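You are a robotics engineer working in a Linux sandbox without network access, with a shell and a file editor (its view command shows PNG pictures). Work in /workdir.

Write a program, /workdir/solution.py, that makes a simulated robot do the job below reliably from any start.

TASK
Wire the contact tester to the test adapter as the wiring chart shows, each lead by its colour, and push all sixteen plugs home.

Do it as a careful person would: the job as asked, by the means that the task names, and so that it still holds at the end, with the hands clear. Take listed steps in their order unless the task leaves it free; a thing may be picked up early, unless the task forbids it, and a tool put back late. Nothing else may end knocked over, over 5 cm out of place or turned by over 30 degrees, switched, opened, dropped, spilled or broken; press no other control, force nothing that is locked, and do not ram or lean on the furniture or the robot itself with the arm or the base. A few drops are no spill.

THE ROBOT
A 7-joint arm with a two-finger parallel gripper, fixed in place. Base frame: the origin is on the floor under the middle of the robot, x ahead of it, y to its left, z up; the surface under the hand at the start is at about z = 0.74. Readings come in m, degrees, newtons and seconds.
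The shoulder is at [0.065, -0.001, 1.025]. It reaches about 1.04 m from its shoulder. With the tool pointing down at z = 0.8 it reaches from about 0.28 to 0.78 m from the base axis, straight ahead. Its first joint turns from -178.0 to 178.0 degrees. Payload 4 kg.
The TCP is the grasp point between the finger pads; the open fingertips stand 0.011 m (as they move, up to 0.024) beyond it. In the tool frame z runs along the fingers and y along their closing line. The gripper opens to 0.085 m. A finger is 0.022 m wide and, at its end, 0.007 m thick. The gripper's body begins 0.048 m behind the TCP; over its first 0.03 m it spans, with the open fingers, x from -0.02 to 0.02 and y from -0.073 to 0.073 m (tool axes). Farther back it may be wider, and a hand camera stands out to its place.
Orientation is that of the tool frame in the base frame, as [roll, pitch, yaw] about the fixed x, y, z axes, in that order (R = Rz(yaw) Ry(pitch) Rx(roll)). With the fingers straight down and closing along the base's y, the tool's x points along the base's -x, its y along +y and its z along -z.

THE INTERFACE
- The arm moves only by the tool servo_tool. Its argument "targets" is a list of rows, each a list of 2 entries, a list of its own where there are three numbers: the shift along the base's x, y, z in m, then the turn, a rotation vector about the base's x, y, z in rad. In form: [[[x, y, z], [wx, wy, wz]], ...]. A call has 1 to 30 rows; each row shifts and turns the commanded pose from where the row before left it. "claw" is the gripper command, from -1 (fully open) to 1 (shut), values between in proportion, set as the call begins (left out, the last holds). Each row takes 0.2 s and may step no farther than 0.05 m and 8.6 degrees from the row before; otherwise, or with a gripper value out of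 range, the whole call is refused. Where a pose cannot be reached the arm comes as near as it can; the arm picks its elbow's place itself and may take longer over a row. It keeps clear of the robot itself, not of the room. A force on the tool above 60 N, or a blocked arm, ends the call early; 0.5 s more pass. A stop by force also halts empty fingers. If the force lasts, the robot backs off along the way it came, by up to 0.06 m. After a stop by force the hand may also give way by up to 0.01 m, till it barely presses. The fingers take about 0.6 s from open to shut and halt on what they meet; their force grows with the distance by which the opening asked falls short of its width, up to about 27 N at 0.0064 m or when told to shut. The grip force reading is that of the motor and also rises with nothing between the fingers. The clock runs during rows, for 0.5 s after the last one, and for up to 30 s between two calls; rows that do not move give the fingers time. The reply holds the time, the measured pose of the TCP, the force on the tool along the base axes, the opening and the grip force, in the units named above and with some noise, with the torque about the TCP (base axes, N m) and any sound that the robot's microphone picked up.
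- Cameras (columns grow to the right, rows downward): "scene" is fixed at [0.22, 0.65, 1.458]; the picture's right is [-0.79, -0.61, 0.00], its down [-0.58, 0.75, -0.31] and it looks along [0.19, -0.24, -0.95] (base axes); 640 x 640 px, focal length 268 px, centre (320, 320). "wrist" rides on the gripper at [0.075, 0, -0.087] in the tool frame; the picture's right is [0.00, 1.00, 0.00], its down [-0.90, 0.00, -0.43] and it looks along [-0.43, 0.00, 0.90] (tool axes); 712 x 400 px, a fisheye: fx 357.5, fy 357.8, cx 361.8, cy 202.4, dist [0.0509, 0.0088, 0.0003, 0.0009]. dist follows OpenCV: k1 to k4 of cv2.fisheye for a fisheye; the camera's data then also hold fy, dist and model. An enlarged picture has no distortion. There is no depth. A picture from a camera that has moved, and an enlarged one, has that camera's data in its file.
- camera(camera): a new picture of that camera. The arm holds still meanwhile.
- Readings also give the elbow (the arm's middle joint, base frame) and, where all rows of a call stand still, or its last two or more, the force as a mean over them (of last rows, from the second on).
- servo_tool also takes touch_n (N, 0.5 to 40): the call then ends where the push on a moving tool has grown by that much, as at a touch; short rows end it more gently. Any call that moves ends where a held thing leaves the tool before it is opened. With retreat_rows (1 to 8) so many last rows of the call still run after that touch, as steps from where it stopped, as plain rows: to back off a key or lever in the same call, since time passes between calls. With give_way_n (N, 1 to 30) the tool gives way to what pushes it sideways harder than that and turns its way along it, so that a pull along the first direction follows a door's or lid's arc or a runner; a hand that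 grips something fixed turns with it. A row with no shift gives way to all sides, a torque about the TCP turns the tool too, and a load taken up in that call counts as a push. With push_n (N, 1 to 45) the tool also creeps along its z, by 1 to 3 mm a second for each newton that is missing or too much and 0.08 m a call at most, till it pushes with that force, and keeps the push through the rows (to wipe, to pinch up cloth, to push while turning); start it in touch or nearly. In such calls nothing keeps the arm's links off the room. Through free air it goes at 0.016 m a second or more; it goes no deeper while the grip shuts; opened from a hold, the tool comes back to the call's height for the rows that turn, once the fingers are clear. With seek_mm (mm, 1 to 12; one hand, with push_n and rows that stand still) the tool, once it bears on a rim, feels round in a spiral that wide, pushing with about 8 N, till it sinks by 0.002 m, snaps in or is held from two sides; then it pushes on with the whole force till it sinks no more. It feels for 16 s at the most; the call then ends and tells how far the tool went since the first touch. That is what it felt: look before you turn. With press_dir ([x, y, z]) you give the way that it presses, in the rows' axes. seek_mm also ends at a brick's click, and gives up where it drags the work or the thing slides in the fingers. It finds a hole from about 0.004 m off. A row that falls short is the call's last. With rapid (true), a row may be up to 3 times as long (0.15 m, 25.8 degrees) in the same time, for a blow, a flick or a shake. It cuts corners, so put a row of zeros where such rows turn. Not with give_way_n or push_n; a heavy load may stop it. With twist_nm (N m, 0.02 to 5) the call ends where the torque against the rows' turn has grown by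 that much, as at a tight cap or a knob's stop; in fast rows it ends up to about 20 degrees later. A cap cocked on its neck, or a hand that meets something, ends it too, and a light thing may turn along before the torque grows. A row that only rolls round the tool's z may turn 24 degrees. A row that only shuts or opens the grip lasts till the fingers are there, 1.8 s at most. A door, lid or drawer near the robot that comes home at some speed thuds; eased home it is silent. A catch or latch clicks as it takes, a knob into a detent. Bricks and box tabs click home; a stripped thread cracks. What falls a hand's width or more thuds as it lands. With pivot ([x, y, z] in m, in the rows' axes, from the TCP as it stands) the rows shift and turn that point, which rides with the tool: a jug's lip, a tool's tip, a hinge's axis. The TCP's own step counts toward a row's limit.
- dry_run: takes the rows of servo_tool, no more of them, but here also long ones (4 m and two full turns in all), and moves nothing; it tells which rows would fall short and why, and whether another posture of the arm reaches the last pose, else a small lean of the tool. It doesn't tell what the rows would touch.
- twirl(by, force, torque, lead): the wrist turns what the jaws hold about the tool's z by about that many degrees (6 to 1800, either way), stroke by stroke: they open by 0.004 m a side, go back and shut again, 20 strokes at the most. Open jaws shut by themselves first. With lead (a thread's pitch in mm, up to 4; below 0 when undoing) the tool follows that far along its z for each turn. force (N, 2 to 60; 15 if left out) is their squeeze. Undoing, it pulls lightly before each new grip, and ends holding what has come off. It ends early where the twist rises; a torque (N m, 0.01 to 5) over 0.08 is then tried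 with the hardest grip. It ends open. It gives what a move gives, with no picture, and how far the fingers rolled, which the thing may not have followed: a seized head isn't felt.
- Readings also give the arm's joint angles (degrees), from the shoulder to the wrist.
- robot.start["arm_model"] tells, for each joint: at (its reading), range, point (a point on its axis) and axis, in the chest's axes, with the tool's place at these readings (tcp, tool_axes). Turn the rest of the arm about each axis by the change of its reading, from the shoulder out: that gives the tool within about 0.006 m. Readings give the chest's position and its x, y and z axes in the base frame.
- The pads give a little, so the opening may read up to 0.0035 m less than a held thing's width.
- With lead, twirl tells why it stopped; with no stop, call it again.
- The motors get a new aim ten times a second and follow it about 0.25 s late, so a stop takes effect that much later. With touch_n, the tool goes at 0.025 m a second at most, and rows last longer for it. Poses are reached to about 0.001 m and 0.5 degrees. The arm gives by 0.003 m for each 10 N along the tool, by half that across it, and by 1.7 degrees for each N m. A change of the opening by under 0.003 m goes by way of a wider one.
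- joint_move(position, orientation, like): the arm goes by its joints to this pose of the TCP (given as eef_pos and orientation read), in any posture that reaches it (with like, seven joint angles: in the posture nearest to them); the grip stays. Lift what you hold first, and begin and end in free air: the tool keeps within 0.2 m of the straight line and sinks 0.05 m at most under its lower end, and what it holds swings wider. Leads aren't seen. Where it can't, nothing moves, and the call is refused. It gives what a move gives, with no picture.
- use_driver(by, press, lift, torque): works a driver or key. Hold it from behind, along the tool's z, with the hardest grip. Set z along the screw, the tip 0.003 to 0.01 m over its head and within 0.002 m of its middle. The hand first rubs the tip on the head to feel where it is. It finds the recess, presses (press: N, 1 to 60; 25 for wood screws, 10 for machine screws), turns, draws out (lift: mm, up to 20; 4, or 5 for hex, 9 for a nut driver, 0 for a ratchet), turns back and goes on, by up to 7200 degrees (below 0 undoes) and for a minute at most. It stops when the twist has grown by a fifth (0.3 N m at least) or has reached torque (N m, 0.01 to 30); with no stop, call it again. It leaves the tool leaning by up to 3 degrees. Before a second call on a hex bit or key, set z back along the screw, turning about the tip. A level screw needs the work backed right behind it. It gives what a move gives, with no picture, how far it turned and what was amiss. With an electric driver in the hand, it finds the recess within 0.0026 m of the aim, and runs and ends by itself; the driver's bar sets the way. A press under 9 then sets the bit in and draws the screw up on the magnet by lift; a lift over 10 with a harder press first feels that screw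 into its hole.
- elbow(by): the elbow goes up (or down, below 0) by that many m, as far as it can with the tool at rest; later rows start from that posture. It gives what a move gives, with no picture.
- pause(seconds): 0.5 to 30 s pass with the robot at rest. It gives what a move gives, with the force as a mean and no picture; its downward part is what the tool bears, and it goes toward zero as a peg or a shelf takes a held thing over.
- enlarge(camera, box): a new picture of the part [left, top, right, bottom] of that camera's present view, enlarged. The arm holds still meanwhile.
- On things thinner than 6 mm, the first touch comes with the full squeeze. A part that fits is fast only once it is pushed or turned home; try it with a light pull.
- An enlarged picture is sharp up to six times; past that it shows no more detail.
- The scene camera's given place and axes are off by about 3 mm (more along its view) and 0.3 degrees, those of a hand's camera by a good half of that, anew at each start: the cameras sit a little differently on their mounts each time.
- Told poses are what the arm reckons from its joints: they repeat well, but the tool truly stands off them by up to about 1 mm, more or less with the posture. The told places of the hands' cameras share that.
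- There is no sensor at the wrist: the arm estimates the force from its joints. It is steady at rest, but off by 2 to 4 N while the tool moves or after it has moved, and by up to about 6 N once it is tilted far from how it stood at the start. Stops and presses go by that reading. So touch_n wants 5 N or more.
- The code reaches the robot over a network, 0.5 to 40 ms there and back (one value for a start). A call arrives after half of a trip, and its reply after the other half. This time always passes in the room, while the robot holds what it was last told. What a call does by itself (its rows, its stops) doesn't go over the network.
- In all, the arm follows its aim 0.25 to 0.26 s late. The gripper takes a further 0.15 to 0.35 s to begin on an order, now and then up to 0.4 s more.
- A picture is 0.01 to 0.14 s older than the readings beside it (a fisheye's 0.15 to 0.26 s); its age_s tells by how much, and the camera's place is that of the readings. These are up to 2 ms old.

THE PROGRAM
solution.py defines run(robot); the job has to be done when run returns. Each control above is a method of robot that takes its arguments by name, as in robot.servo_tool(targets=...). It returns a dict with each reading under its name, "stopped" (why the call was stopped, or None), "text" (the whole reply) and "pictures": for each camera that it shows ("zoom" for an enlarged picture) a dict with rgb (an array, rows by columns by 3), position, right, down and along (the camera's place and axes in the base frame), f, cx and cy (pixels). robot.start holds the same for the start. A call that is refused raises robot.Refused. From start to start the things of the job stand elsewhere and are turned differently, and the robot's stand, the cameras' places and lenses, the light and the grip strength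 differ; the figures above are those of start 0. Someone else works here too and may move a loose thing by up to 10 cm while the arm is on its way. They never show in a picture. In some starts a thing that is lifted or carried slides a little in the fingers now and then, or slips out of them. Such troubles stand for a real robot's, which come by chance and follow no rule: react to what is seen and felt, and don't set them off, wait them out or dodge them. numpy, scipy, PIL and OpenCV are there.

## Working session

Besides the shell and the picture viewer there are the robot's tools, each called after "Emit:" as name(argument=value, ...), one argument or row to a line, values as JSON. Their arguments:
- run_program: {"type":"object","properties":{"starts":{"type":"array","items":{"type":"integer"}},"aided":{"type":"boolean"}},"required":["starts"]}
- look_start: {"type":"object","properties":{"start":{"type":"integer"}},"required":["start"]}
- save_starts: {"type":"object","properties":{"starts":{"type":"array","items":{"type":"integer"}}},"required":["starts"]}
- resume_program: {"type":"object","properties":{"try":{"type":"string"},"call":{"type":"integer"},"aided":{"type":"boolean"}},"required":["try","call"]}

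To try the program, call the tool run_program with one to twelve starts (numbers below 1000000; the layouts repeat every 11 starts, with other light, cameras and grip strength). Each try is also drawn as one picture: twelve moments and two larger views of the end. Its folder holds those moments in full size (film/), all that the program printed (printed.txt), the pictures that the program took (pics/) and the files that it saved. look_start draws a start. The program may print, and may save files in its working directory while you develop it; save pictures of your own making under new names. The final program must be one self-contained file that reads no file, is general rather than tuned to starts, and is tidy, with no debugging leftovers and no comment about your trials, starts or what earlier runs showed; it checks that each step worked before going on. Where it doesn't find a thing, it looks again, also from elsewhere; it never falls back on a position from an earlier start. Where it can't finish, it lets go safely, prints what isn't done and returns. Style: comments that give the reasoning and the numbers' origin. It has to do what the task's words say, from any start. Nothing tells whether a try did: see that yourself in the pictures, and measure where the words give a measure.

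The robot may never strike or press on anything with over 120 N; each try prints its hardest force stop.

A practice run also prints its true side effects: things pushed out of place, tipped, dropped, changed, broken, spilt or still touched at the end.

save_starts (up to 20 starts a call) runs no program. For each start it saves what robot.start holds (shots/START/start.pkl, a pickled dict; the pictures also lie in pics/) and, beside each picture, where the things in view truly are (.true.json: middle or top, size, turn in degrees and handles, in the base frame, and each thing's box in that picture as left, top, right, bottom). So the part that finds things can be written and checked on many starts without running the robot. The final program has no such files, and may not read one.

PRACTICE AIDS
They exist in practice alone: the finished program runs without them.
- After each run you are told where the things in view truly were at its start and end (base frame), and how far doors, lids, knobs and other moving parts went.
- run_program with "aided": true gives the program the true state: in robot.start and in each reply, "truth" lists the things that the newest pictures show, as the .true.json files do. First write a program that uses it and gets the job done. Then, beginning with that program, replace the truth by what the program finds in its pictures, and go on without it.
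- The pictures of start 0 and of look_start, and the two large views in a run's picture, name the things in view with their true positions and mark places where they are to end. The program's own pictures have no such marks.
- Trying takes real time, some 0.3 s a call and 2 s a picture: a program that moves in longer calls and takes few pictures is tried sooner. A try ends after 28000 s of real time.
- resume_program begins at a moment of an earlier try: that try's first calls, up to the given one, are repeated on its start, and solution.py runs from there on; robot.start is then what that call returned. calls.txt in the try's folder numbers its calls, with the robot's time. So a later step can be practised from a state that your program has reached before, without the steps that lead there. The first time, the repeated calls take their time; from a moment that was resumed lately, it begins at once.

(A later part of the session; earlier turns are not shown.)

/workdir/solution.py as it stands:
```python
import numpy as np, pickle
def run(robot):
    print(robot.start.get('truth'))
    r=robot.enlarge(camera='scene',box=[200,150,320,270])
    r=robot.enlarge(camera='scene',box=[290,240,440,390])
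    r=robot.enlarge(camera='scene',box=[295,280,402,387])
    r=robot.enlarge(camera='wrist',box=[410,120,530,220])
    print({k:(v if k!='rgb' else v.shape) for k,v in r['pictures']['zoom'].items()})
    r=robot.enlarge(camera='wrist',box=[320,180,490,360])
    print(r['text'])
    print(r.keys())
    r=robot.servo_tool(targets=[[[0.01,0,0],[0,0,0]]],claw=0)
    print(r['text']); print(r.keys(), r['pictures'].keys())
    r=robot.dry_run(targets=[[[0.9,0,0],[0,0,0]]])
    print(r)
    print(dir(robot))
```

Emit:
run_program(
  starts=[5],
  aided=true,
)

```text
start 5: the program ran to its end; ended at 1 s after 7 calls; force stops 0; side effects: none; picture: runs/002_start5/film.png
truly, at the start (base frame, m): red test lead middle [0.772, 0.045, 0.743]; red test plug middle [0.685, 0.132, 0.746], turned -167.0 degrees; red test plug middle [0.715, 0.156, 0.746], turned -171.0 degrees; blue test lead middle [0.258, 0.66, 0.743]; blue test plug middle [0.344, 0.572, 0.746], turned 145.0 degrees; blue test plug middle [0.368, 0.604, 0.746], turned 143.0 degrees; yellow test lead middle [0.965, 0.219, 0.743]; yellow test plug middle [0.864, 0.29, 0.746], turned 147.0 degrees; yellow test plug middle [0.892, 0.319, 0.746], turned 133.0 degrees; green test lead middle [0.163, 0.491, 0.742]; green test plug middle [0.265, 0.421, 0.746], turned -136.0 degrees; green test plug middle [0.282, 0.457, 0.746], turned -149.0 degrees; white test lead middle [0.362, 0.731, 0.743]; white test plug middle [0.457, 0.651, 0.746], turned 156.0 degrees; white test plug middle [0.477, 0.686, 0.746], turned 146.0 degrees; black test lead middle [0.736, 0.006, 0.743]
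truly, at the end (base frame, m): red test lead middle [0.772, 0.045, 0.743]; red test plug middle [0.685, 0.132, 0.746], turned -167.0 degrees; red test plug middle [0.715, 0.156, 0.746], turned -171.0 degrees; blue test lead middle [0.258, 0.66, 0.743]; blue test plug middle [0.344, 0.572, 0.746], turned 145.0 degrees; blue test plug middle [0.368, 0.604, 0.746], turned 143.0 degrees; yellow test lead middle [0.965, 0.219, 0.743]; yellow test plug middle [0.864, 0.29, 0.746], turned 147.0 degrees; yellow test plug middle [0.892, 0.319, 0.746], turned 133.0 degrees; green test lead middle [0.163, 0.491, 0.742]; green test plug middle [0.265, 0.421, 0.746], turned -136.0 degrees; green test plug middle [0.282, 0.457, 0.746], turned -149.0 degrees; white test lead middle [0.362, 0.731, 0.743]; white test plug middle [0.457, 0.651, 0.746], turned 156.0 degrees; white test plug middle [0.477, 0.686, 0.746], turned 146.0 degrees; black test lead middle [0.736, 0.006, 0.743]
corners': [[0.322, 0.588, 0.746], [0.345, 0.62, 0.746], [0.206, 0.722, 0.742], [0.187, 0.693, 0.742]], 'top_z': 0.747}, {'name': 'blue test plug', 'centre': [0.344, 0.572, 0.746], 'size': [0.013, 0.013, 0.06], 'yaw': 145.0, 'tilt': 90, 'foot_top_z': [0.74, 0.753]}, {'name': 'blue test plug', 'centre': [0.368, 0.604, 0.746], 'size': [0.013, 0.013, 0.06], 'yaw': 143.0, 'tilt': 90, 'foot_top_z': [0.74, 0.753]}, {'name': 'yellow test lead', 'centre': [0.965, 0.219, 0.743], 'corners': [[1.013, 0.15, 0.742], [1.031, 0.173, 0.742], [0.912, 0.299, 0.746], [0.884, 0.271, 0.746]], 'top_z': 0.747}, {'name': 'yellow test plug', 'centre': [0.864, 0.29, 0.746], 'size': [0.013, 0.013, 0.06], 'yaw': 147.0, 'tilt': 90, 'foot_top_z': [0.74, 0.753]}, {'name': 'yellow test plug', 'centre': [0.892, 0.319, 0.746], 'size': [0.013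, 0.013, 0.06], 'yaw': 133.0, 'tilt': 90, 'foot_top_z': [0.74, 0.753]}, {'name': 'green test lead', 'centre': [0.163, 0.491, 0.742], 'corners': [[0.239, 0.433, 0.746], [0.256, 0.469, 0.746], [0.095, 0.54, 0.742], [0.082, 0.512, 0.74]], 'top_z': 0.747}, {'name': 'green test plug', 'centre': [0.265, 0.421, 0.746], 'size': [0.013, 0.013, 0.06], 'yaw': -136.0, 'tilt': 90, 'foot_top_z': [0.74, 0.753]}, {'name': 'green test plug', 'centre': [0.282, 0.457, 0.746], 'size': [0.013, 0.013, 0.06], 'yaw': -149.0, 'tilt': 90, 'foot_top_z': [0.74, 0.753]}, {'name': 'white test lead', 'centre': [0.362, 0.731, 0.743], 'corners': [[0.433, 0.666, 0.746], [0.453, 0.7, 0.746], [0.299, 0.785, 0.742], [0.284, 0.758, 0.742]], 'top_z': 0.747}, {'name': 'white test plug', 'centre': [0.457, 0.651, 0.746], 'size': [0.013, 0.013, 0.06], 'yaw': 156.0, 'tilt': 90, 'foot_top_z': [0.74, 0.753]}, {'name': 'white test plug', 'centre': [0.477, 0.686, 0.746], 'size': [0.013, 0.013, 0.06], 'yaw': 146.0, 'tilt': 90, 'foot_top_z': [0.74, 0.753]}, {'name': 'black test lead', 'centre': [0.736, 0.006, 0.743], 'corners': [[0.781, -0.056, 0.742], [0.802, -0.034, 0.742], [0.68, 0.076, 0.746], [0.648, 0.057, 0.746]], 'top_z': 0.747}], 'pictures': {}}
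['Refused', '__class__', '__delattr__', '__dict__', '__dir__', '__doc__', '__eq__', '__firstlineno__', '__format__', '__ge__', '__getattr__', '__getattribute__', '__getstate__', '__gt__', '__hash__', '__init__', '__init_subclass__', '__le__', '__lt__', '__module__', '__ne__', '__new__', '__reduce__', '__reduce_ex__', '__repr__', '__setattr__', '__sizeof__', '__static_attributes__', '__str__', '__subclasshook__', '__weakref__', '_answer', '_n', 'start']
```

```bash
cd /workdir; ls -R runs; cut -c1-900 runs/002_start5/printed.txt | tail -n +2; cat runs/002_start5/calls.txt; python3 -c "
from PIL import Image
import glob
fs=sorted(glob.glob('runs/002_start5/pics/*zoom*.png'))
W=Image.new('RGB',(1920,1280))
for i,f in enumerate(fs):
    im=Image.open(f); print(f,im.size); im.thumbnail((640,640)); W.paste(im,((i%3)*640,(i//3)*640))
W.save('pics/a.png')
"
```

```text
runs:
002_start5

runs/002_start5:
calls.txt
film
film.png
pics
printed.txt
solution.py

runs/002_start5/film:
00_0s.png
01_0s.png
02_0s.png
03_0s.png
04_0s.png
05_0s.png
06_1s.png
07_1s.png
08_1s.png
09_1s.png
10_1s.png
11_1s.png

runs/002_start5/pics:
000_scene.json
000_scene.png
000_wrist.json
000_wrist.png
001_zoom.json
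001_zoom.png
002_zoom.json
002_zoom.png
003_zoom.json
003_zoom.png
004_zoom.json
004_zoom.png
005_zoom.json
005_zoom.png
{'position': array([0.1299, 0.3165, 1.1904]), 'right': array([ 7.0e-04,  1.0e+00, -1.2e-03]), 'down': array([ 9.030e-01, -2.000e-04,  4.298e-01]), 'along': array([ 0.4298, -0.0014, -0.903 ]), 'f': 1901.7, 'cx': -258.5, 'cy': 543.2, 'age_s': 0.194, 'rgb': (712, 712, 3)}
3.62 times; it has an f, cx and cy of its own
dict_keys(['stopped', 'text', '3.62 times; it has an f, cx and cy of its own', 'truth', 'pictures'])
time_s: 1.3
eef_pos: [0.2135, 0.3157, 1.1039]
orientation: [-180.0, 0.0, -179.9]
contact_force: [-0.3, 1.0, 1.1]
moment: [-0.19, -0.09, -0.01]
gripper_width: 0.0429
finger_force: 0.1
joint angles: [64.1, 5.2, 0.3, 90.4, 0.0, 84.4, 116.3]
elbow: [0.081, 0.0318, 1.444]
joints allow a turn about the tool's z of: [290.0, -60.0]
chest position: [0.0001, 0.0, 1.0249]
chest axes: [[1.0, 0.0, 0.0], [0.0, 1.0, 0.0], [0.0, 0.0, 1.0]]
dict_keys(['stopped', 'text', 'time_s', 'eef_pos', 'orientation', 'contact_force', 'moment', 'gripper_width', 'finger_force', 'joint angles', 'elbow', "joints allow a turn about the tool's z of", 'chest position', 'chest axes', 'truth', 'pictures']) dict_keys([])
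{'stopped': None, 'text': 'would fall short: row 1 (row 1: joint 6 at its end (1 is at the shoulder); short by 0.516 m and 0.0 degrees; no clear posture reaches the last pose from here)', 'would fall short': 'row 1 (row 1: joint 6 at its end (1 is at the shoulder); short by 0.516 m and 0.0 degrees; no clear posture reaches the last pose from here)', 'truth': [{'name': 'red test lead', 'centre': [0.772, 0.045, 0.743], 'corners': [[0.831, -0.012, 0.744], [0.73, 0.132, 0.747], [0.704, 0.111, 0.746], [0.808, -0.031, 0.746]], 'top_z': 0.747}, {'name': 'red test plug', 'centre': [0.685, 0.132, 0.746], 'size': [0.013, 0.013, 0.06], 'yaw': -167.0, 'tilt': 90, 'foot_top_z': [0.74, 0.753]}, {'name': 'red test plug', 'centre': [0.715, 0.156, 0.746], 'size': [0.013, 0.013, 0.06], 'yaw': -171.0, 'tilt': 90, 'foot_top_z': [0.74, 0.753]}, {'name': 'blue test lead', 'centre': [0.258, 0.66, 0.743], 'corn
['Refused', '__class__', '__delattr__', '__dict__', '__dir__', '__doc__', '__eq__', '__firstlineno__', '__format__', '__ge__', '__getattr__', '__getattribute__', '__getstate__', '__gt__', '__hash__', '__init__', '__init_subclass__', '__le__', '__lt__', '__module__', '__ne__', '__new__', '__reduce__', '__reduce_ex__', '__repr__', '__setattr__', '__sizeof__', '__static_attributes__', '__str__', '__subclasshook__', '__weakref__', '_answer', '_n', 'start']
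1 0.0 s enlarge
2 0.1 s enlarge
3 0.1 s enlarge
4 0.1 s enlarge
5 0.1 s enlarge
6 1.3 s servo_tool
7 1.3 s dry_run
runs/002_start5/pics/001_zoom.png (640, 640)
runs/002_start5/pics/002_zoom.png (640, 640)
runs/002_start5/pics/003_zoom.png (640, 640)
runs/002_start5/pics/004_zoom.png (712, 712)
runs/002_start5/pics/005_zoom.png (712, 712)
```

View /workdir/pics/a.png

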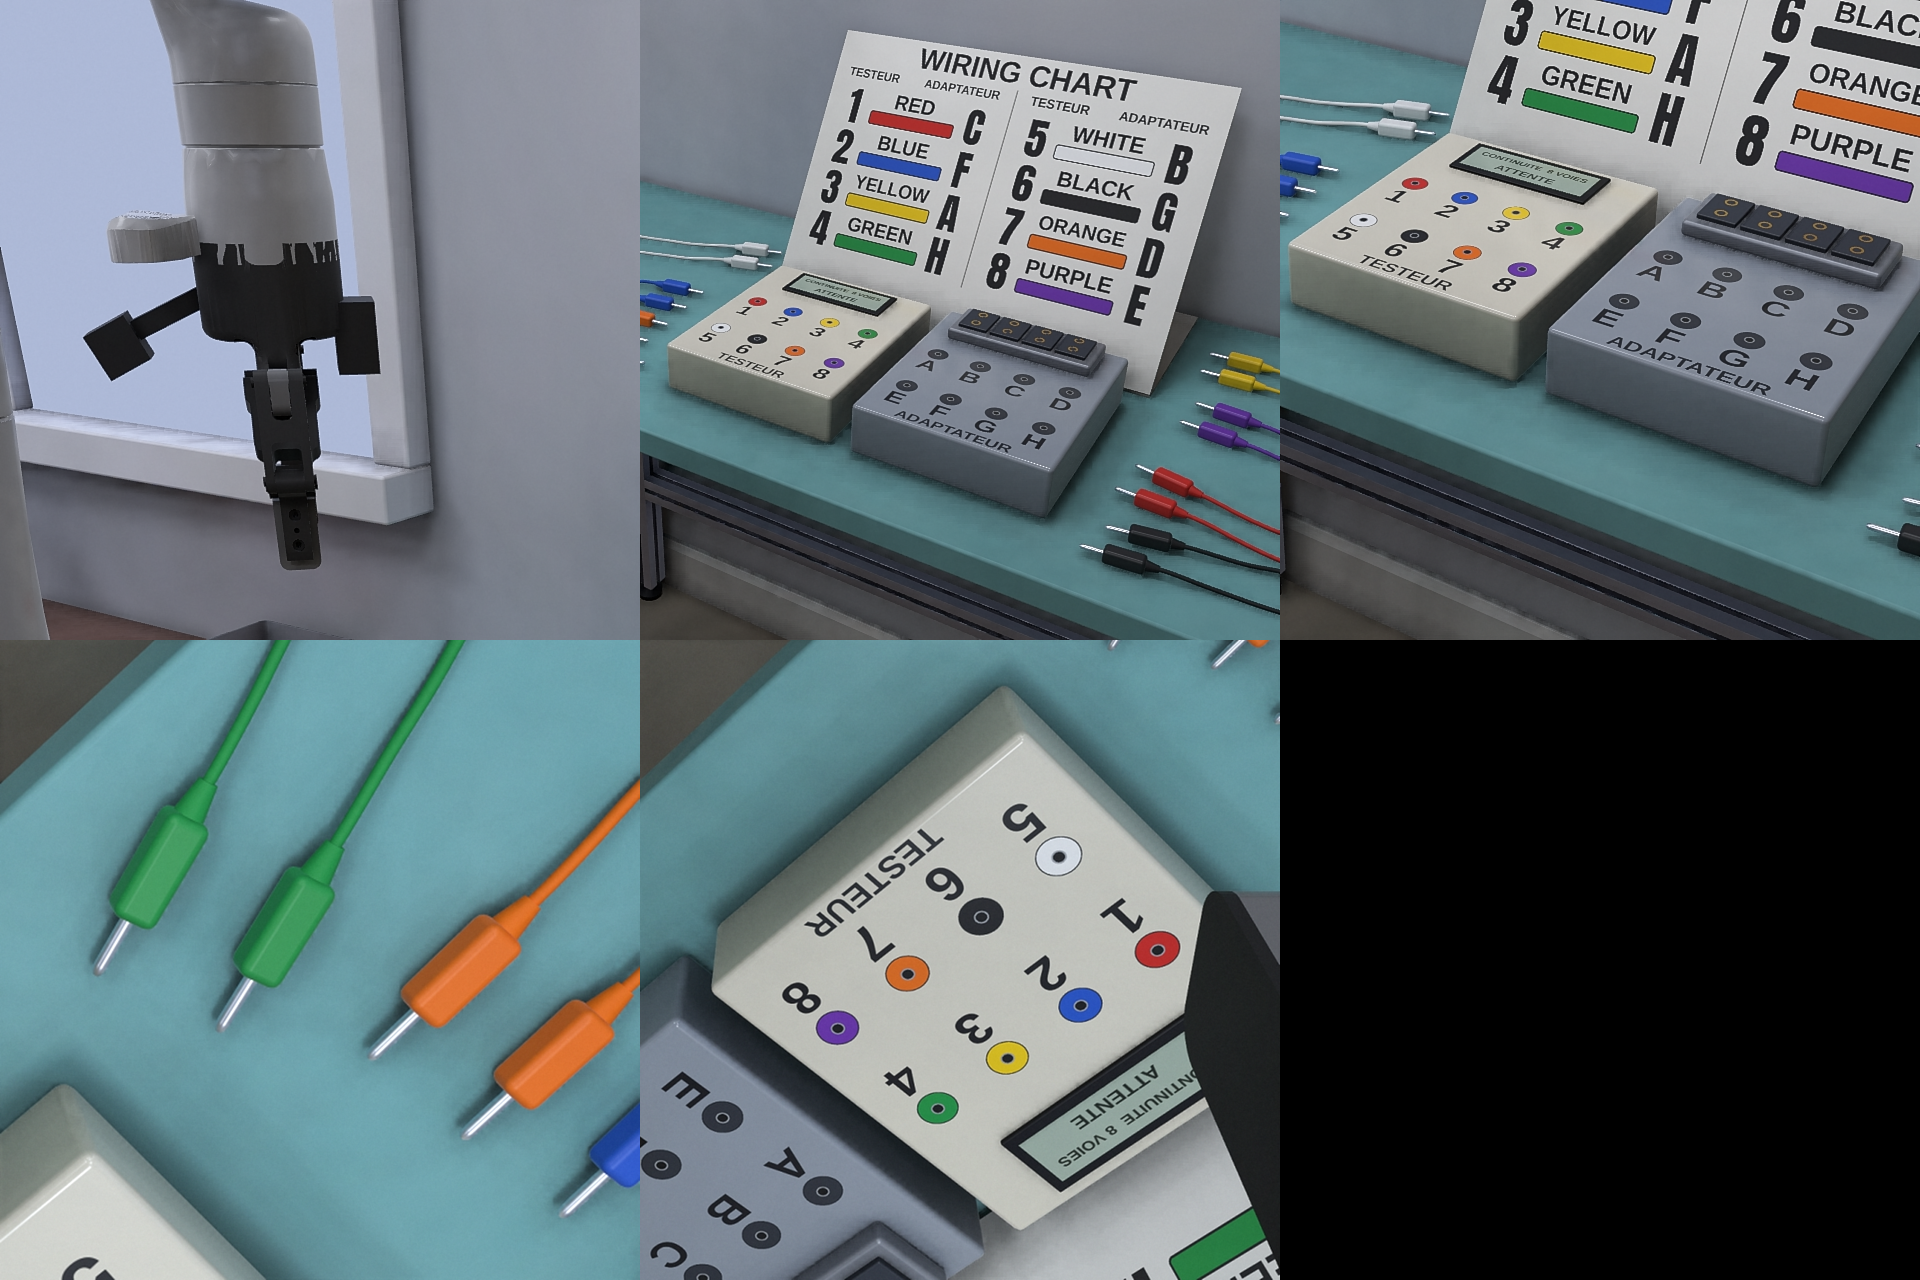

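```bash
cd /workdir; mkdir -p dev; cat > dev/u.py <<'E'
import numpy as np, json, cv2, pickle, glob
from PIL import Image
np.set_printoptions(precision=4,suppress=True,linewidth=160)
def load(path):
    d=json.load(open(path.replace('.png','.json')))
    for k in ('position','right','down','along','dist'):
        if k in d: d[k]=np.array(d[k],float)
    d['rgb']=np.array(Image.open(path).convert('RGB'))
    return d
def ray(p,uv):
    uv=np.asarray(uv,float)
    x=(uv[...,0]-p['cx'])/p['f']; y=(uv[...,1]-p['cy'])/p.get('fy',p['f'])
    if p.get('model')=='fisheye':
        rd=np.hypot(x,y)+1e-12; t=rd.copy(); k=p['dist']
        for _ in range(8): t=rd/(1+k[0]*t**2+k[1]*t**4+k[2]*t**6+k[3]*t**8)
        s=np.tan(t)/rd; x=x*s;y=y*s
    d=x[...,None]*p['right']+y[...,None]*p['down']+p['along']
    return d/np.linalg.norm(d,axis=-1,keepdims=True)
def proj(p,P):
    d=np.asarray(P,float)-p['position']; x=d@p['right'];y=d@p['down'];z=d@p['along']
    if p.get('model')=='fisheye':
        r=np.hypot(x,y)+1e-12;t=np.arctan2(r,z);k=p['dist']
        s=t*(1+k[0]*t**2+k[1]*t**4+k[2]*t**6+k[3]*t**8)/r
    else: s=1/z
    return np.stack([p['cx']+p['f']*x*s,p['cy']+p.get('fy',p['f'])*y*s],-1)
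def onz(p,uv,z):
    d=ray(p,uv); return p['position']+d*((z-p['position'][2])/d[...,2])[...,None]
def onplane(p,uv,o,n):
    d=ray(p,uv); return p['position']+d*(((np.array(o)-p['position'])@n)/(d@n))[...,None]
def tri(obs):
    A=np.zeros((3,3));b=np.zeros(3)
    for p,uv in obs:
        d=ray(p,uv);M=np.eye(3)-np.outer(d,d);A+=M;b+=M@p['position']
    return np.linalg.solve(A,b)
def mont(ims,out,n=3,s=640,labels=None):
    rows=(len(ims)+n-1)//n
    ims=[Image.open(i).convert('RGB') if isinstance(i,str) else Image.fromarray(i) for i in ims]
    ims=[i.resize((s,int(s*i.size[1]/i.size[0])),Image.LANCZOS) for i in ims]
    h=max(i.size[1] for i in ims)
    W=Image.new('RGB',(n*s,rows*h))
    for i,im in enumerate(ims):
        if labels:
            a=np.array(im);cv2.putText(a,str(labels[i]),(4,16),0,0.55,(0,0,0),3);cv2.putText(a,str(labels[i]),(4,16),0,0.55,(255,255,0),1);im=Image.fromarray(a)
        W.paste(im,((i%n)*s,(i//n)*h))
    W.save(out)
E
cat > dev/g1.py <<'E'
from u import *
R='../runs/002_start5/pics/'
s=load(R+'003_zoom.png'); w=load(R+'005_zoom.png'); s2=load(R+'002_zoom.png'); g=load(R+'001_zoom.png'); w4=load(R+'004_zoom.png')
k=712/640
S={'1':(1415,183),'2':(1464,198),'3':(1515,213),'4':(1569,228),'5':(1363,219),'6':(1414,236),'7':(1466,252),'8':(1521,269),'A':(1667,257),'B':(1727,274),'E':(1624,301),'F':(1685,320)}
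W={'1':(1157,949),'2':(1080,1005),'3':(1007,1057),'4':(937,1108),'5':(1058,856),'6':(981,916),'7':(907,973),'8':(837,1028),'A':(822,1191),'B':(761,1235),'E':(722,1117),'F':(661,1165)}
P={}
for n in S:
    P[n]=tri([(s,np.array(S[n])-[1280,0]),(w,(np.array(W[n])-[640,640])*k)])
u=P['4']-P['1']+P['8']-P['5'];u[2]=0;u/=np.linalg.norm(u);v=np.cross([0,0,1],u);o=P['1'].copy();o[2]=0
B=np.array([u,v,[0,0,1]])
print(o,np.degrees(np.arctan2(u[1],u[0])))
for n in P: print(n,P[n],B@(P[n]-o))
z=np.mean([p[2] for p in P.values()])
for n,uv in dict(C=(1788,292),D=(1852,311),G=(1748,340),H=(1814,360),tFL=(1289,246),tFR=(1518,321),tBR=(1658,182),tBL=(1451,133),aFL=(1547,331),aFR=(1829,423)).items(): print(n,B@(onz(s,np.array(uv)-[1280,0],z)-o))
for n,uv in dict(chartBR=(1150,394),chartback=(1196,316),edge1=(640,430),edge2=(1100,620),back1=(640,183),back2=(1280,335)).items(): print(n,B@(onz(s2,np.array(uv)-[640,0],0.74)-o))
c=onz(s2,np.array((1150-640,394)),0.74)
tr=onplane(s2,(1241-640,88),c,u);print('chart TR',B@(tr-o))
print('chart TL',B@(onz(s2,(849-640,30),tr[2])-o))
tcp=np.array([0.2037, 0.3159, 1.1034])
for n,uv in dict(tipL=(283,570),tipR=(320,568),camlow=(113,380),camout=(83,336),camin=(154,356),camtop=(125,312),boxlow=(380,373),boxtop=(372,297),boxin=(340,373),bodyL=(205,335),bodyR=(340,335),white=(108,262),whitetop=(108,218),wristL=(184,148),wristR=(323,148)).items():
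    print(n,(onplane(g,uv,tcp,np.array([0,1,0]))-tcp)*[-1,1,-1])
for uv in [(370,1057),(415,1012),(505,925),(535,902),(461,1137),(95,973),(218,1030)]: print(onz(w4,(np.array(uv)-[0,640])*k,0.7465))
E
cd dev; python3 g1.py
```

```text
[0.4274 0.4641 0.    ] -44.40470944002161
1 [0.4274 0.4641 0.7925] [0.     0.     0.7925]
2 [0.457  0.435  0.7919] [ 0.0415 -0.0001  0.7919]
3 [0.4866 0.4059 0.7913] [ 0.083  -0.0001  0.7913]
4 [0.5168 0.3766 0.7911] [0.1251 0.0001 0.7911]
5 [0.3808 0.4181 0.793 ] [-0.0011 -0.0654  0.793 ]
6 [0.4109 0.3894 0.7915] [ 0.0404 -0.0649  0.7915]
7 [0.44   0.36   0.7915] [ 0.0819 -0.0656  0.7915]
8 [0.47   0.3307 0.7912] [ 0.1238 -0.0655  0.7912]
A [0.5691 0.3249 0.7905] [ 0.1986 -0.0003  0.7905]
B [0.5995 0.2956 0.7899] [0.2409 0.     0.7899]
E [0.5231 0.279  0.79  ] [ 0.1979 -0.0653  0.79  ]
F [0.553  0.2495 0.7897] [ 0.2398 -0.0654  0.7897]
C [ 0.2834 -0.002   0.7912]
D [ 0.3256 -0.0029  0.7912]
G [ 0.2824 -0.0687  0.7912]
H [ 0.3239 -0.0687  0.7912]
tFL [-0.0242 -0.1213  0.7912]
tFR [ 0.1529 -0.1232  0.7912]
tBR [0.1486 0.0965 0.7912]
tBL [-0.0228  0.0889  0.7912]
aFL [ 0.1736 -0.1239  0.7912]
aFR [ 0.3524 -0.1255  0.7912]
chartBR [0.3726 0.119  0.74  ]
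chartback [0.373  0.3083 0.74  ]
edge1 [-0.0089 -0.189   0.74  ]
edge2 [ 0.4228 -0.2101  0.74  ]
back1 [-0.3919  0.3099  0.74  ]
back2 [0.4588 0.3107 0.74  ]
chart TR [0.3726 0.2811 0.9998]
chart TL [-0.0572  0.2899  0.9998]
tipL [0.0129 0.     0.022 ]
tipR [-0.0083  0.      0.0221]
camlow [ 0.0882  0.     -0.0849]
camout [ 0.0993  0.     -0.107 ]
camin [ 0.0653  0.     -0.0963]
camtop [ 0.0762  0.     -0.1181]
boxlow [-0.0529  0.     -0.0841]
boxtop [-0.0522  0.     -0.1228]
boxin [-0.0311  0.     -0.0848]
bodyL [ 0.0376  0.     -0.106 ]
bodyR [-0.0332  0.     -0.1042]
white [ 0.0804  0.     -0.142 ]
whitetop [ 0.0767  0.     -0.1622]
wristL [ 0.0346  0.     -0.1933]
wristR [-0.034   0.     -0.1933]
[0.319  0.4856 0.7465]
[0.3054 0.4961 0.7465]
[0.28   0.5164 0.7465]
[0.2734 0.5233 0.7465]
[0.344  0.5156 0.7465]
[0.2938 0.4061 0.7465]
[0.3107 0.4419 0.7465]
```

```bash
cd /workdir/dev; cat > g2.py <<'E'
from u import *
import time
COL=[(200,40,40),(40,80,200),(220,190,40),(40,150,70),(220,220,230),(40,40,45),(230,115,40),(110,50,170)]
def socks():
    S=[(0.042*(i%4),-0.065*(i//4)) for i in range(8)]
    return np.array(S+[(a+0.198,b) for a,b in S])
def ortho(p,o,ang,ur,vr,res,z):
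    u=np.array([np.cos(ang),np.sin(ang),0]);v=np.array([-u[1],u[0],0])
    U,V=np.meshgrid(np.arange(*ur,res),np.arange(*vr,res))
    P=np.array([o[0],o[1],z])+U[...,None]*u+V[...,None]*v
    q=proj(p,P).astype(np.float32)-0.5
    return cv2.remap(p['rgb'],q[...,0],q[...,1],cv2.INTER_LINEAR)
def bp(a):
    a=np.log(a.astype(np.float32)+15)
    return cv2.GaussianBlur(a,(0,0),1)-cv2.GaussianBlur(a,(0,0),3.5)
def find(p):
    res=0.003
    im=bp(ortho(p,(0,0),0,(-0.2,1.1),(-0.7,0.9),res,0.79))
    best=(-1,)
    for a in np.radians(np.arange(-120,-0,2.)):
        R=np.array([[np.cos(a),-np.sin(a)],[np.sin(a),np.cos(a)]])
        T=np.zeros((150,150,3),np.uint8);T[:]=(190,190,180);M=np.zeros((150,150),np.uint8)
        for i,s in enumerate(socks()):
            c=tuple(((R@(s-[0.162,-0.0325])/res+75)*16).astype(int).tolist())
            cv2.circle(T,c,int(0.009/res*16),COL[i] if i<8 else (80,80,78),-1,cv2.LINE_AA,4)
        T=bp(T)
        r=cv2.matchTemplate(np.clip(im,-.25,.25),T,cv2.TM_CCORR)
        _,m,_,l=cv2.minMaxLoc(r)
        if m>best[0]: best=(m,a,np.array([-0.2,-0.7])+(np.array(l)+75)*res-R@[0.162,-0.0325])
    return best
if __name__=='__main__':
  ims=[];F={}
  for s in range(20):
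    p=pickle.load(open(f'../shots/{s}/start.pkl','rb'))['pictures']['scene']
    m,a,o=find(p);F[s]=(o,a)
    R=np.array([[np.cos(a),-np.sin(a)],[np.sin(a),np.cos(a)]])
    print(s,round(m,1),round(np.degrees(a)),o,'base in bench',R.T@(np.array([0.06,0])-o))
    ims.append(ortho(p,o,a,(-0.45,0.85),(-0.28,0.36),0.002,0.745)[::-1].copy())
  pickle.dump(F,open('frames.pkl','wb'))
  mont(ims[:15],'../pics/a.png',3,640,labels=list(range(20)))
E
python3 g2.py
```

```text
0 161.5 -46 [0.2898 0.4651] base in bench [ 0.1749 -0.4884]
1 155.8 -44 [0.39   0.4289] base in bench [ 0.0605 -0.5378]
2 141.9 -44 [0.324  0.4289] base in bench [ 0.108 -0.492]
3 128.1 -46 [0.2568 0.4351] base in bench [ 0.1763 -0.4439]
4 151.6 -46 [0.3558 0.4711] base in bench [ 0.1334 -0.5401]
5 141.7 -46 [0.4308 0.4681] base in bench [ 0.0791 -0.5919]
6 157.2 -44 [0.465  0.4379] base in bench [ 0.0128 -0.5964]
7 151.7 -46 [0.3288 0.3631] base in bench [ 0.0744 -0.4456]
8 145.7 -46 [0.4278 0.3961] base in bench [ 0.0294 -0.5398]
9 158.7 -44 [0.288  0.3959] base in bench [ 0.111  -0.4432]
10 165.0 -46 [0.3648 0.5341] base in bench [ 0.1724 -0.5903]
11 161.4 -44 [0.288  0.4649] base in bench [ 0.1589 -0.4928]
12 140.9 -44 [0.402  0.4319] base in bench [ 0.054  -0.5483]
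13 151.7 -44 [0.327  0.4289] base in bench [ 0.1059 -0.494 ]
14 148.8 -46 [0.2508 0.4351] base in bench [ 0.1804 -0.4395]
15 158.3 -46 [0.3618 0.4651] base in bench [ 0.1249 -0.5402]
16 144.9 -46 [0.4398 0.4651] base in bench [ 0.0707 -0.5963]
17 165.7 -46 [0.4758 0.4321] base in bench [ 0.022  -0.5993]
18 152.9 -46 [0.3258 0.3631] base in bench [ 0.0765 -0.4435]
19 164.5 -44 [0.429  0.3869] base in bench [ 0.0033 -0.5347]
```

View /workdir/pics/a.png

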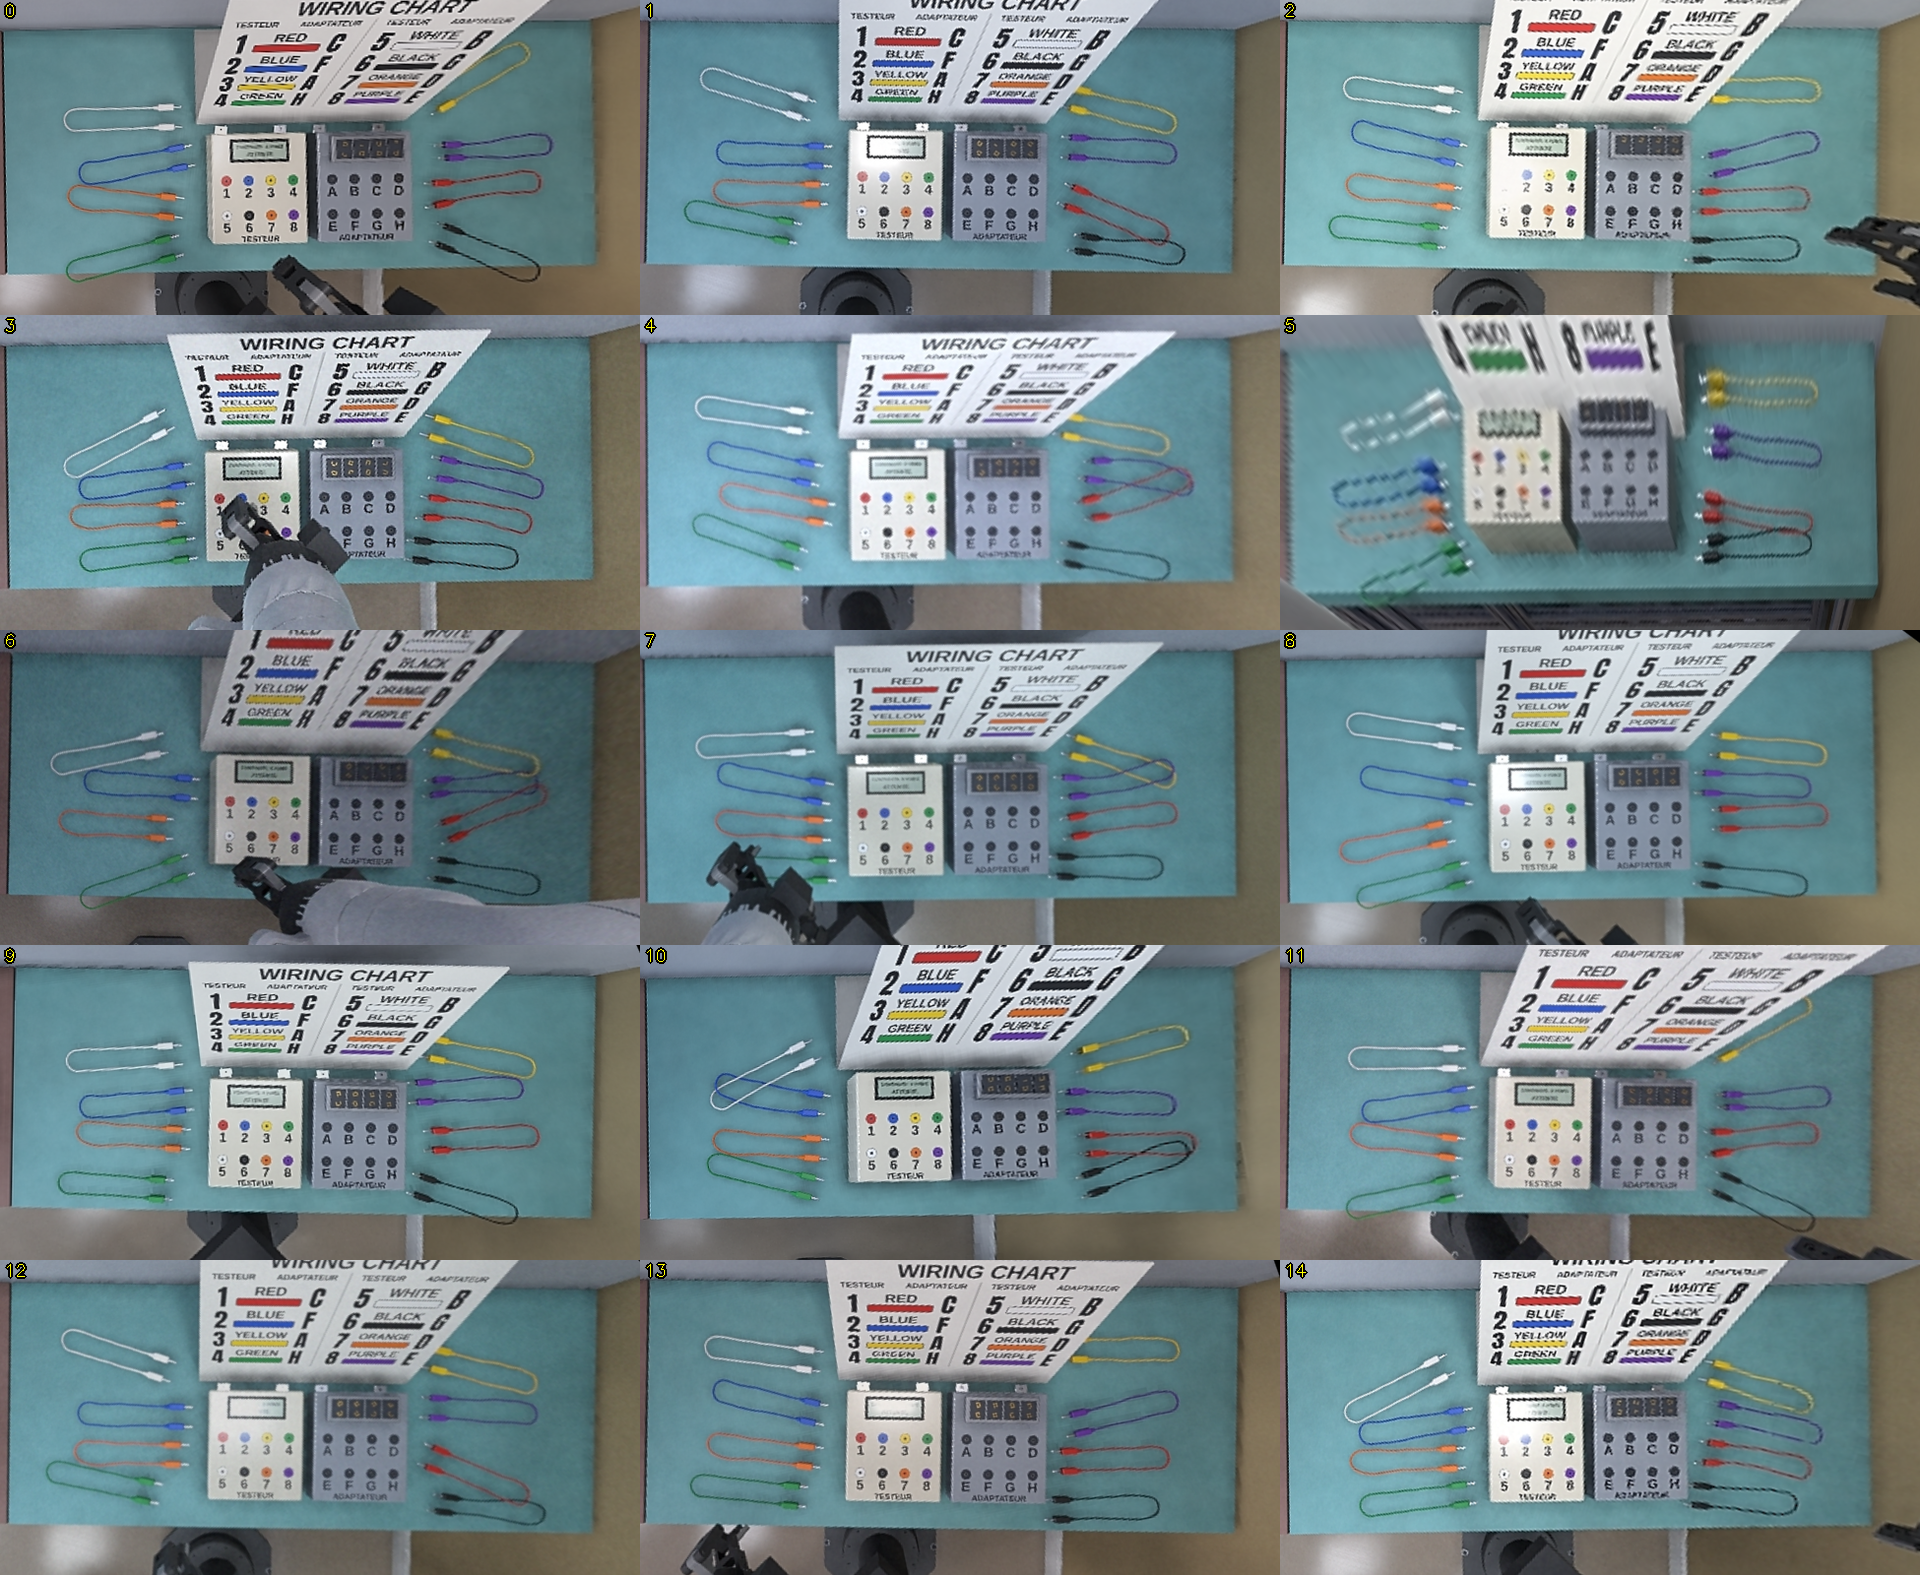

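```bash
cd /workdir/dev; cat > lib0.py <<'E'
import numpy as np, cv2, time, pickle
from scipy.spatial.transform import Rotation as Rot
np.set_printoptions(precision=4,suppress=True,linewidth=160)
UP=np.array([0,0,1.])
def rv(w): return Rot.from_rotvec(w).as_matrix()
def logr(R): return Rot.from_matrix(R).as_rotvec()
def unit(v): v=np.asarray(v,float); return v/np.linalg.norm(v)
def proj(p,P):
    d=np.asarray(P,float)-p['position']; x=d@p['right'];y=d@p['down'];z=d@p['along']
    if p.get('model')=='fisheye':
        r=np.hypot(x,y)+1e-12;t=np.arctan2(r,z);k=p['dist']
        s=t*(1+k[0]*t**2+k[1]*t**4+k[2]*t**6+k[3]*t**8)/r
    else: s=1/z
    return np.stack([p['cx']+p['f']*x*s,p['cy']+p.get('fy',p['f'])*y*s],-1)
def toolR(az,el):
    "tool z points along azimuth az, el degrees below level; camera on top (el<90)"
    az,el=np.radians([az,el]);h=np.array([np.cos(az),np.sin(az),0])
    z=h*np.cos(el)-UP*np.sin(el);x=h*np.sin(el)+UP*np.cos(el)
    return np.array([x,np.cross(z,x),z]).T
class Arm:
    def __init__(s,robot):
        s.r=robot; s.take(robot.start); s.t0=time.time()
        s.scene=robot.start['pictures'].get('scene') or robot.camera(camera='scene')['pictures']['scene']
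    def take(s,r):
        s.last=r; s.p=np.array(r['eef_pos']); s.R=Rot.from_euler('xyz',r['orientation'],degrees=True).as_matrix(); s.q=np.array(r['joint angles']);return r
    def say(s,t=''):
        r=s.last;print(t,'t',r['time_s'],'real',round(time.time()-s.t0),s.p,'F',r['contact_force'],'M',r['moment'],'w',r['gripper_width'],r['finger_force'],'q',s.q,r['stopped'],[ (k,v) for k,v in r.items() if k not in ('stopped','text','time_s','eef_pos','orientation','contact_force','moment','gripper_width','finger_force','joint angles','elbow',"joints allow a turn about the tool's z of",'chest position','chest axes','truth','pictures','arm_model')])
    def move(s,p=None,R=None,step=0.04,turn=8,**kw):
        p=s.p if p is None else np.array(p);R=s.R if R is None else R
        d=p-s.p;w=logr(R@s.R.T)
        n=max(1,int(np.ceil(max(np.linalg.norm(d)/step,np.degrees(np.linalg.norm(w))/turn))))
        rows=[[(d/n).tolist(),(w/n).tolist()]]*n
        for i in range(0,n,30):
            s.take(s.r.servo_tool(targets=rows[i:i+30],**kw))
            if s.last['stopped']: break
        s.say('move err %s %.1f'%((s.p-p)*1000,np.degrees(np.linalg.norm(logr(R@s.R.T)))))
    def grip(s,w,n=1):
        s.take(s.r.servo_tool(targets=[[[0,0,0],[0,0,0]]]*n,claw=float(np.clip(1-2*w/0.085,-1,1))));s.say('grip')
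    def zoom(s,P,size=107,cam='scene'):
        if cam=='scene': c=proj(s.scene,P);W,H=640,640
        else:
            pic=dict(position=s.p+s.R@[0.075,0,-0.087],right=s.R@[0,1,0],down=s.R@[-.903,0,-.43],along=s.R@[-.43,0,.903],f=357.5,cx=361.8,cy=202.4,dist=[0.0509,0.0088,0.0003,0.0009],model='fisheye')
            c=proj(pic,P);W,H=712,400
        l=int(np.clip(c[0]-size/2,0,W-size));t=int(np.clip(c[1]-size/2,0,H-size))
        return s.r.enlarge(camera=cam,box=[l,t,l+size,t+size])
    def truth(s,r,name):
        for t in r.get('truth',[]):
            if name in t['name']: print('   ',t)
E
cat > e1.py <<'E'
def run(robot):
    a=Arm(robot)
    T=robot.start['truth']
    pl=[t for t in T if t['name']=='blue test plug'][0]; ld=[t for t in T if t['name']=='blue test lead'][0]
    c=np.array(pl['centre']);e=min(np.array(ld['corners']),key=lambda q:np.linalg.norm(q-c))
    d=c-e;d[2]=0;d=unit(d);az=np.degrees(np.arctan2(d[1],d[0]));print(c,az)
    o=np.array([0.288,0.396,0.79]);u=unit([1,-1,0]);v=unit([1,1,0])
    a.move([0.25,0.3,1.0],toolR(100,90))
    a.move(o+0.06*u-0.03*v+[0,0,0.1],toolR(45,80))
    robot.camera(camera='wrist');a.zoom(o+0.063*u-0.03*v,330,'wrist')
    R=toolR(az,42)
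    g=c-0.003*d;g[2]=0.7415
    p=g-R@[-0.011,0,0.024]
    a.move(p+[0,0,0.15],R,claw=0.3)
    a.move(p+[0,0,0.03],R)
    a.zoom(c,200,'wrist')
    a.move(p-[0,0,0.006],R,step=0.002,touch_n=6)
    a.zoom(c)
    a.move(a.p+[0,0,0.003],R)
    a.grip(0,3)
    a.truth(a.zoom(c,200,'wrist'),'blue')
    a.move(a.p+[0,0,0.12])
    a.zoom(c,160);a.truth(robot.camera(camera='wrist'),'blue')
E
cat lib0.py e1.py > ../solution.py
```

```text
(no output)
```

Emit:
run_program(
  starts=[9],
  aided=true,
)

```text
start 9: the program ran to its end; ended at 18 s after 15 calls; force stops 0; side effects: wt blue lead a is still touched; picture: runs/003_start9/film.png
truly, at the start (base frame, m): red test lead middle [0.667, -0.017, 0.743]; red test plug middle [0.562, 0.05, 0.746], turned 142.0 degrees; red test plug middle [0.589, 0.079, 0.746], turned 133.0 degrees; blue test lead middle [0.157, 0.568, 0.743]; blue test plug middle [0.239, 0.475, 0.746], turned 142.0 degrees; blue test plug middle [0.264, 0.506, 0.746], turned 140.0 degrees; yellow test lead middle [0.772, 0.101, 0.743]; yellow test plug middle [0.685, 0.19, 0.746], turned 137.0 degrees; yellow test plug middle [0.718, 0.213, 0.746], turned 123.0 degrees; green test lead middle [0.012, 0.478, 0.743]; green test plug middle [0.081, 0.374, 0.746], turned 139.0 degrees; green test plug middle [0.11, 0.402, 0.746], turned 129.0 degrees; white test lead middle [0.206, 0.653, 0.743]; white test plug middle [0.286, 0.557, 0.746], turned 145.0 degrees; white test plug middle [0.312, 0.588, 0.746], turned 135.0 degrees; black test lead middle [0.544, -0.091, 0.743]
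truly, at the end (base frame, m): red test lead middle [0.667, -0.017, 0.743]; red test plug middle [0.562, 0.05, 0.746], turned 142.0 degrees; red test plug middle [0.589, 0.079, 0.746], turned 133.0 degrees; blue test lead middle [0.155, 0.554, 0.792]; blue test plug middle [0.239, 0.475, 0.866], turned -129.0 degrees; blue test plug middle [0.264, 0.506, 0.746], turned 39.0 degrees; yellow test lead middle [0.772, 0.101, 0.743]; yellow test plug middle [0.685, 0.19, 0.746], turned 137.0 degrees; yellow test plug middle [0.718, 0.213, 0.746], turned 123.0 degrees; green test lead middle [0.012, 0.478, 0.743]; green test plug middle [0.081, 0.374, 0.746], turned 139.0 degrees; green test plug middle [0.11, 0.402, 0.746], turned 129.0 degrees; white test lead middle [0.206, 0.653, 0.743]; white test plug middle [0.286, 0.557, 0.746], turned 145.0 degrees; white test plug middle [0.312, 0.588, 0.746], turned 135.0 degrees; black test lead middle [0.544, -0.091, 0.743]
 -0.5, -0.4] M [0.04, -0.37, 0.08] w 0.0853 0.1 q [ 75.2  21.   27.1 116.4 -14.2  35.7   5. ] None []
move err [-1.7374  0.5607 -0.5337] 0.4 t 9.0 real 6 [0.2266 0.4838 0.9152] F [-2.3, -1.3, 1.0] M [0.3, -0.15, -0.1] w 0.0296 0.1 q [ 105.5   57.9   32.9   62.6   14.    90.  -121. ] None []
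move err [0.4626 0.8607 0.3663] 0.2 t 10.1 real 6 [0.2288 0.4841 0.7961] F [-2.6, -0.8, 2.5] M [0.4, -0.04, -0.02] w 0.0296 0.1 q [ 104.7   67.5   30.8   65.1   11.    79.6 -126.7] None []
move err [0.7626 0.4607 4.8663] 0.3 t 14.5 real 9 [0.2291 0.4837 0.7646] F [-3.0, -0.2, 2.7] M [0.27, -0.07, 0.04] w 0.0296 0.1 q [ 104.5   70.5   30.3   64.8   10.2   77.4 -128. ] stopped in row 19: the force on the tool changed by as much as was asked; the commanded pose now lies on the row's line, as far along as the tool got [('stopped in row 19', "the force on the tool changed by as much as was asked; the commanded pose now lies on the row's line, as far along as the tool got")]
move err [ 0.3 -0.1 -0.1] 0.3 t 15.3 real 11 [0.2294 0.4836 0.7675] F [-1.2, 0.6, 0.6] M [0.11, 0.02, -0.2] w 0.0296 0.0 q [ 104.7   70.3   30.5   64.9   10.4   77.5 -128.3] None []
grip t 17.0 real 12 [0.2287 0.484  0.7677] F [-0.4, -0.4, 2.6] M [0.27, 0.24, -0.25] w 0.0132 44.8 q [ 104.7   70.4   30.5   64.7   10.3   77.7 -128.3] None [('mean force', [-0.55, -0.14, 1.96])]
    {'name': 'blue test lead', 'centre': [0.157, 0.568, 0.743], 'corners': [[0.217, 0.493, 0.747], [0.242, 0.523, 0.746], [0.108, 0.631, 0.742], [0.087, 0.603, 0.742]], 'top_z': 0.747}
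    {'name': 'blue test plug', 'centre': [0.239, 0.476, 0.747], 'size': [0.013, 0.013, 0.06], 'yaw': -128.0, 'tilt': 90, 'foot_top_z': [0.74, 0.753]}
    {'name': 'blue test plug', 'centre': [0.264, 0.506, 0.746], 'size': [0.013, 0.013, 0.06], 'yaw': 140.0, 'tilt': 90, 'foot_top_z': [0.74, 0.753]}
move err [-0.1 -0.9 -0.3] 0.1 t 18.1 real 15 [0.2286 0.4831 0.8874] F [-0.6, -0.1, 0.0] M [0.14, -0.02, -0.3] w 0.0132 44.9 q [ 105.6   59.6   32.6   64.5   13.3   86.5 -122.6] None []
    {'name': 'blue test lead', 'centre': [0.155, 0.554, 0.792], 'corners': [[0.217, 0.492, 0.866], [0.242, 0.523, 0.746], [0.098, 0.602, 0.772], [0.084, 0.575, 0.785]], 'top_z': 0.866}
    {'name': 'blue test plug', 'centre': [0.239, 0.475, 0.866], 'size': [0.013, 0.013, 0.06], 'yaw': -127.0, 'tilt': 90, 'foot_top_z': [0.86, 0.873]}
    {'name': 'blue test plug', 'centre': [0.264, 0.506, 0.746], 'size': [0.013, 0.013, 0.06], 'yaw': 37.0, 'tilt': 90, 'foot_top_z': [0.74, 0.753]}
```

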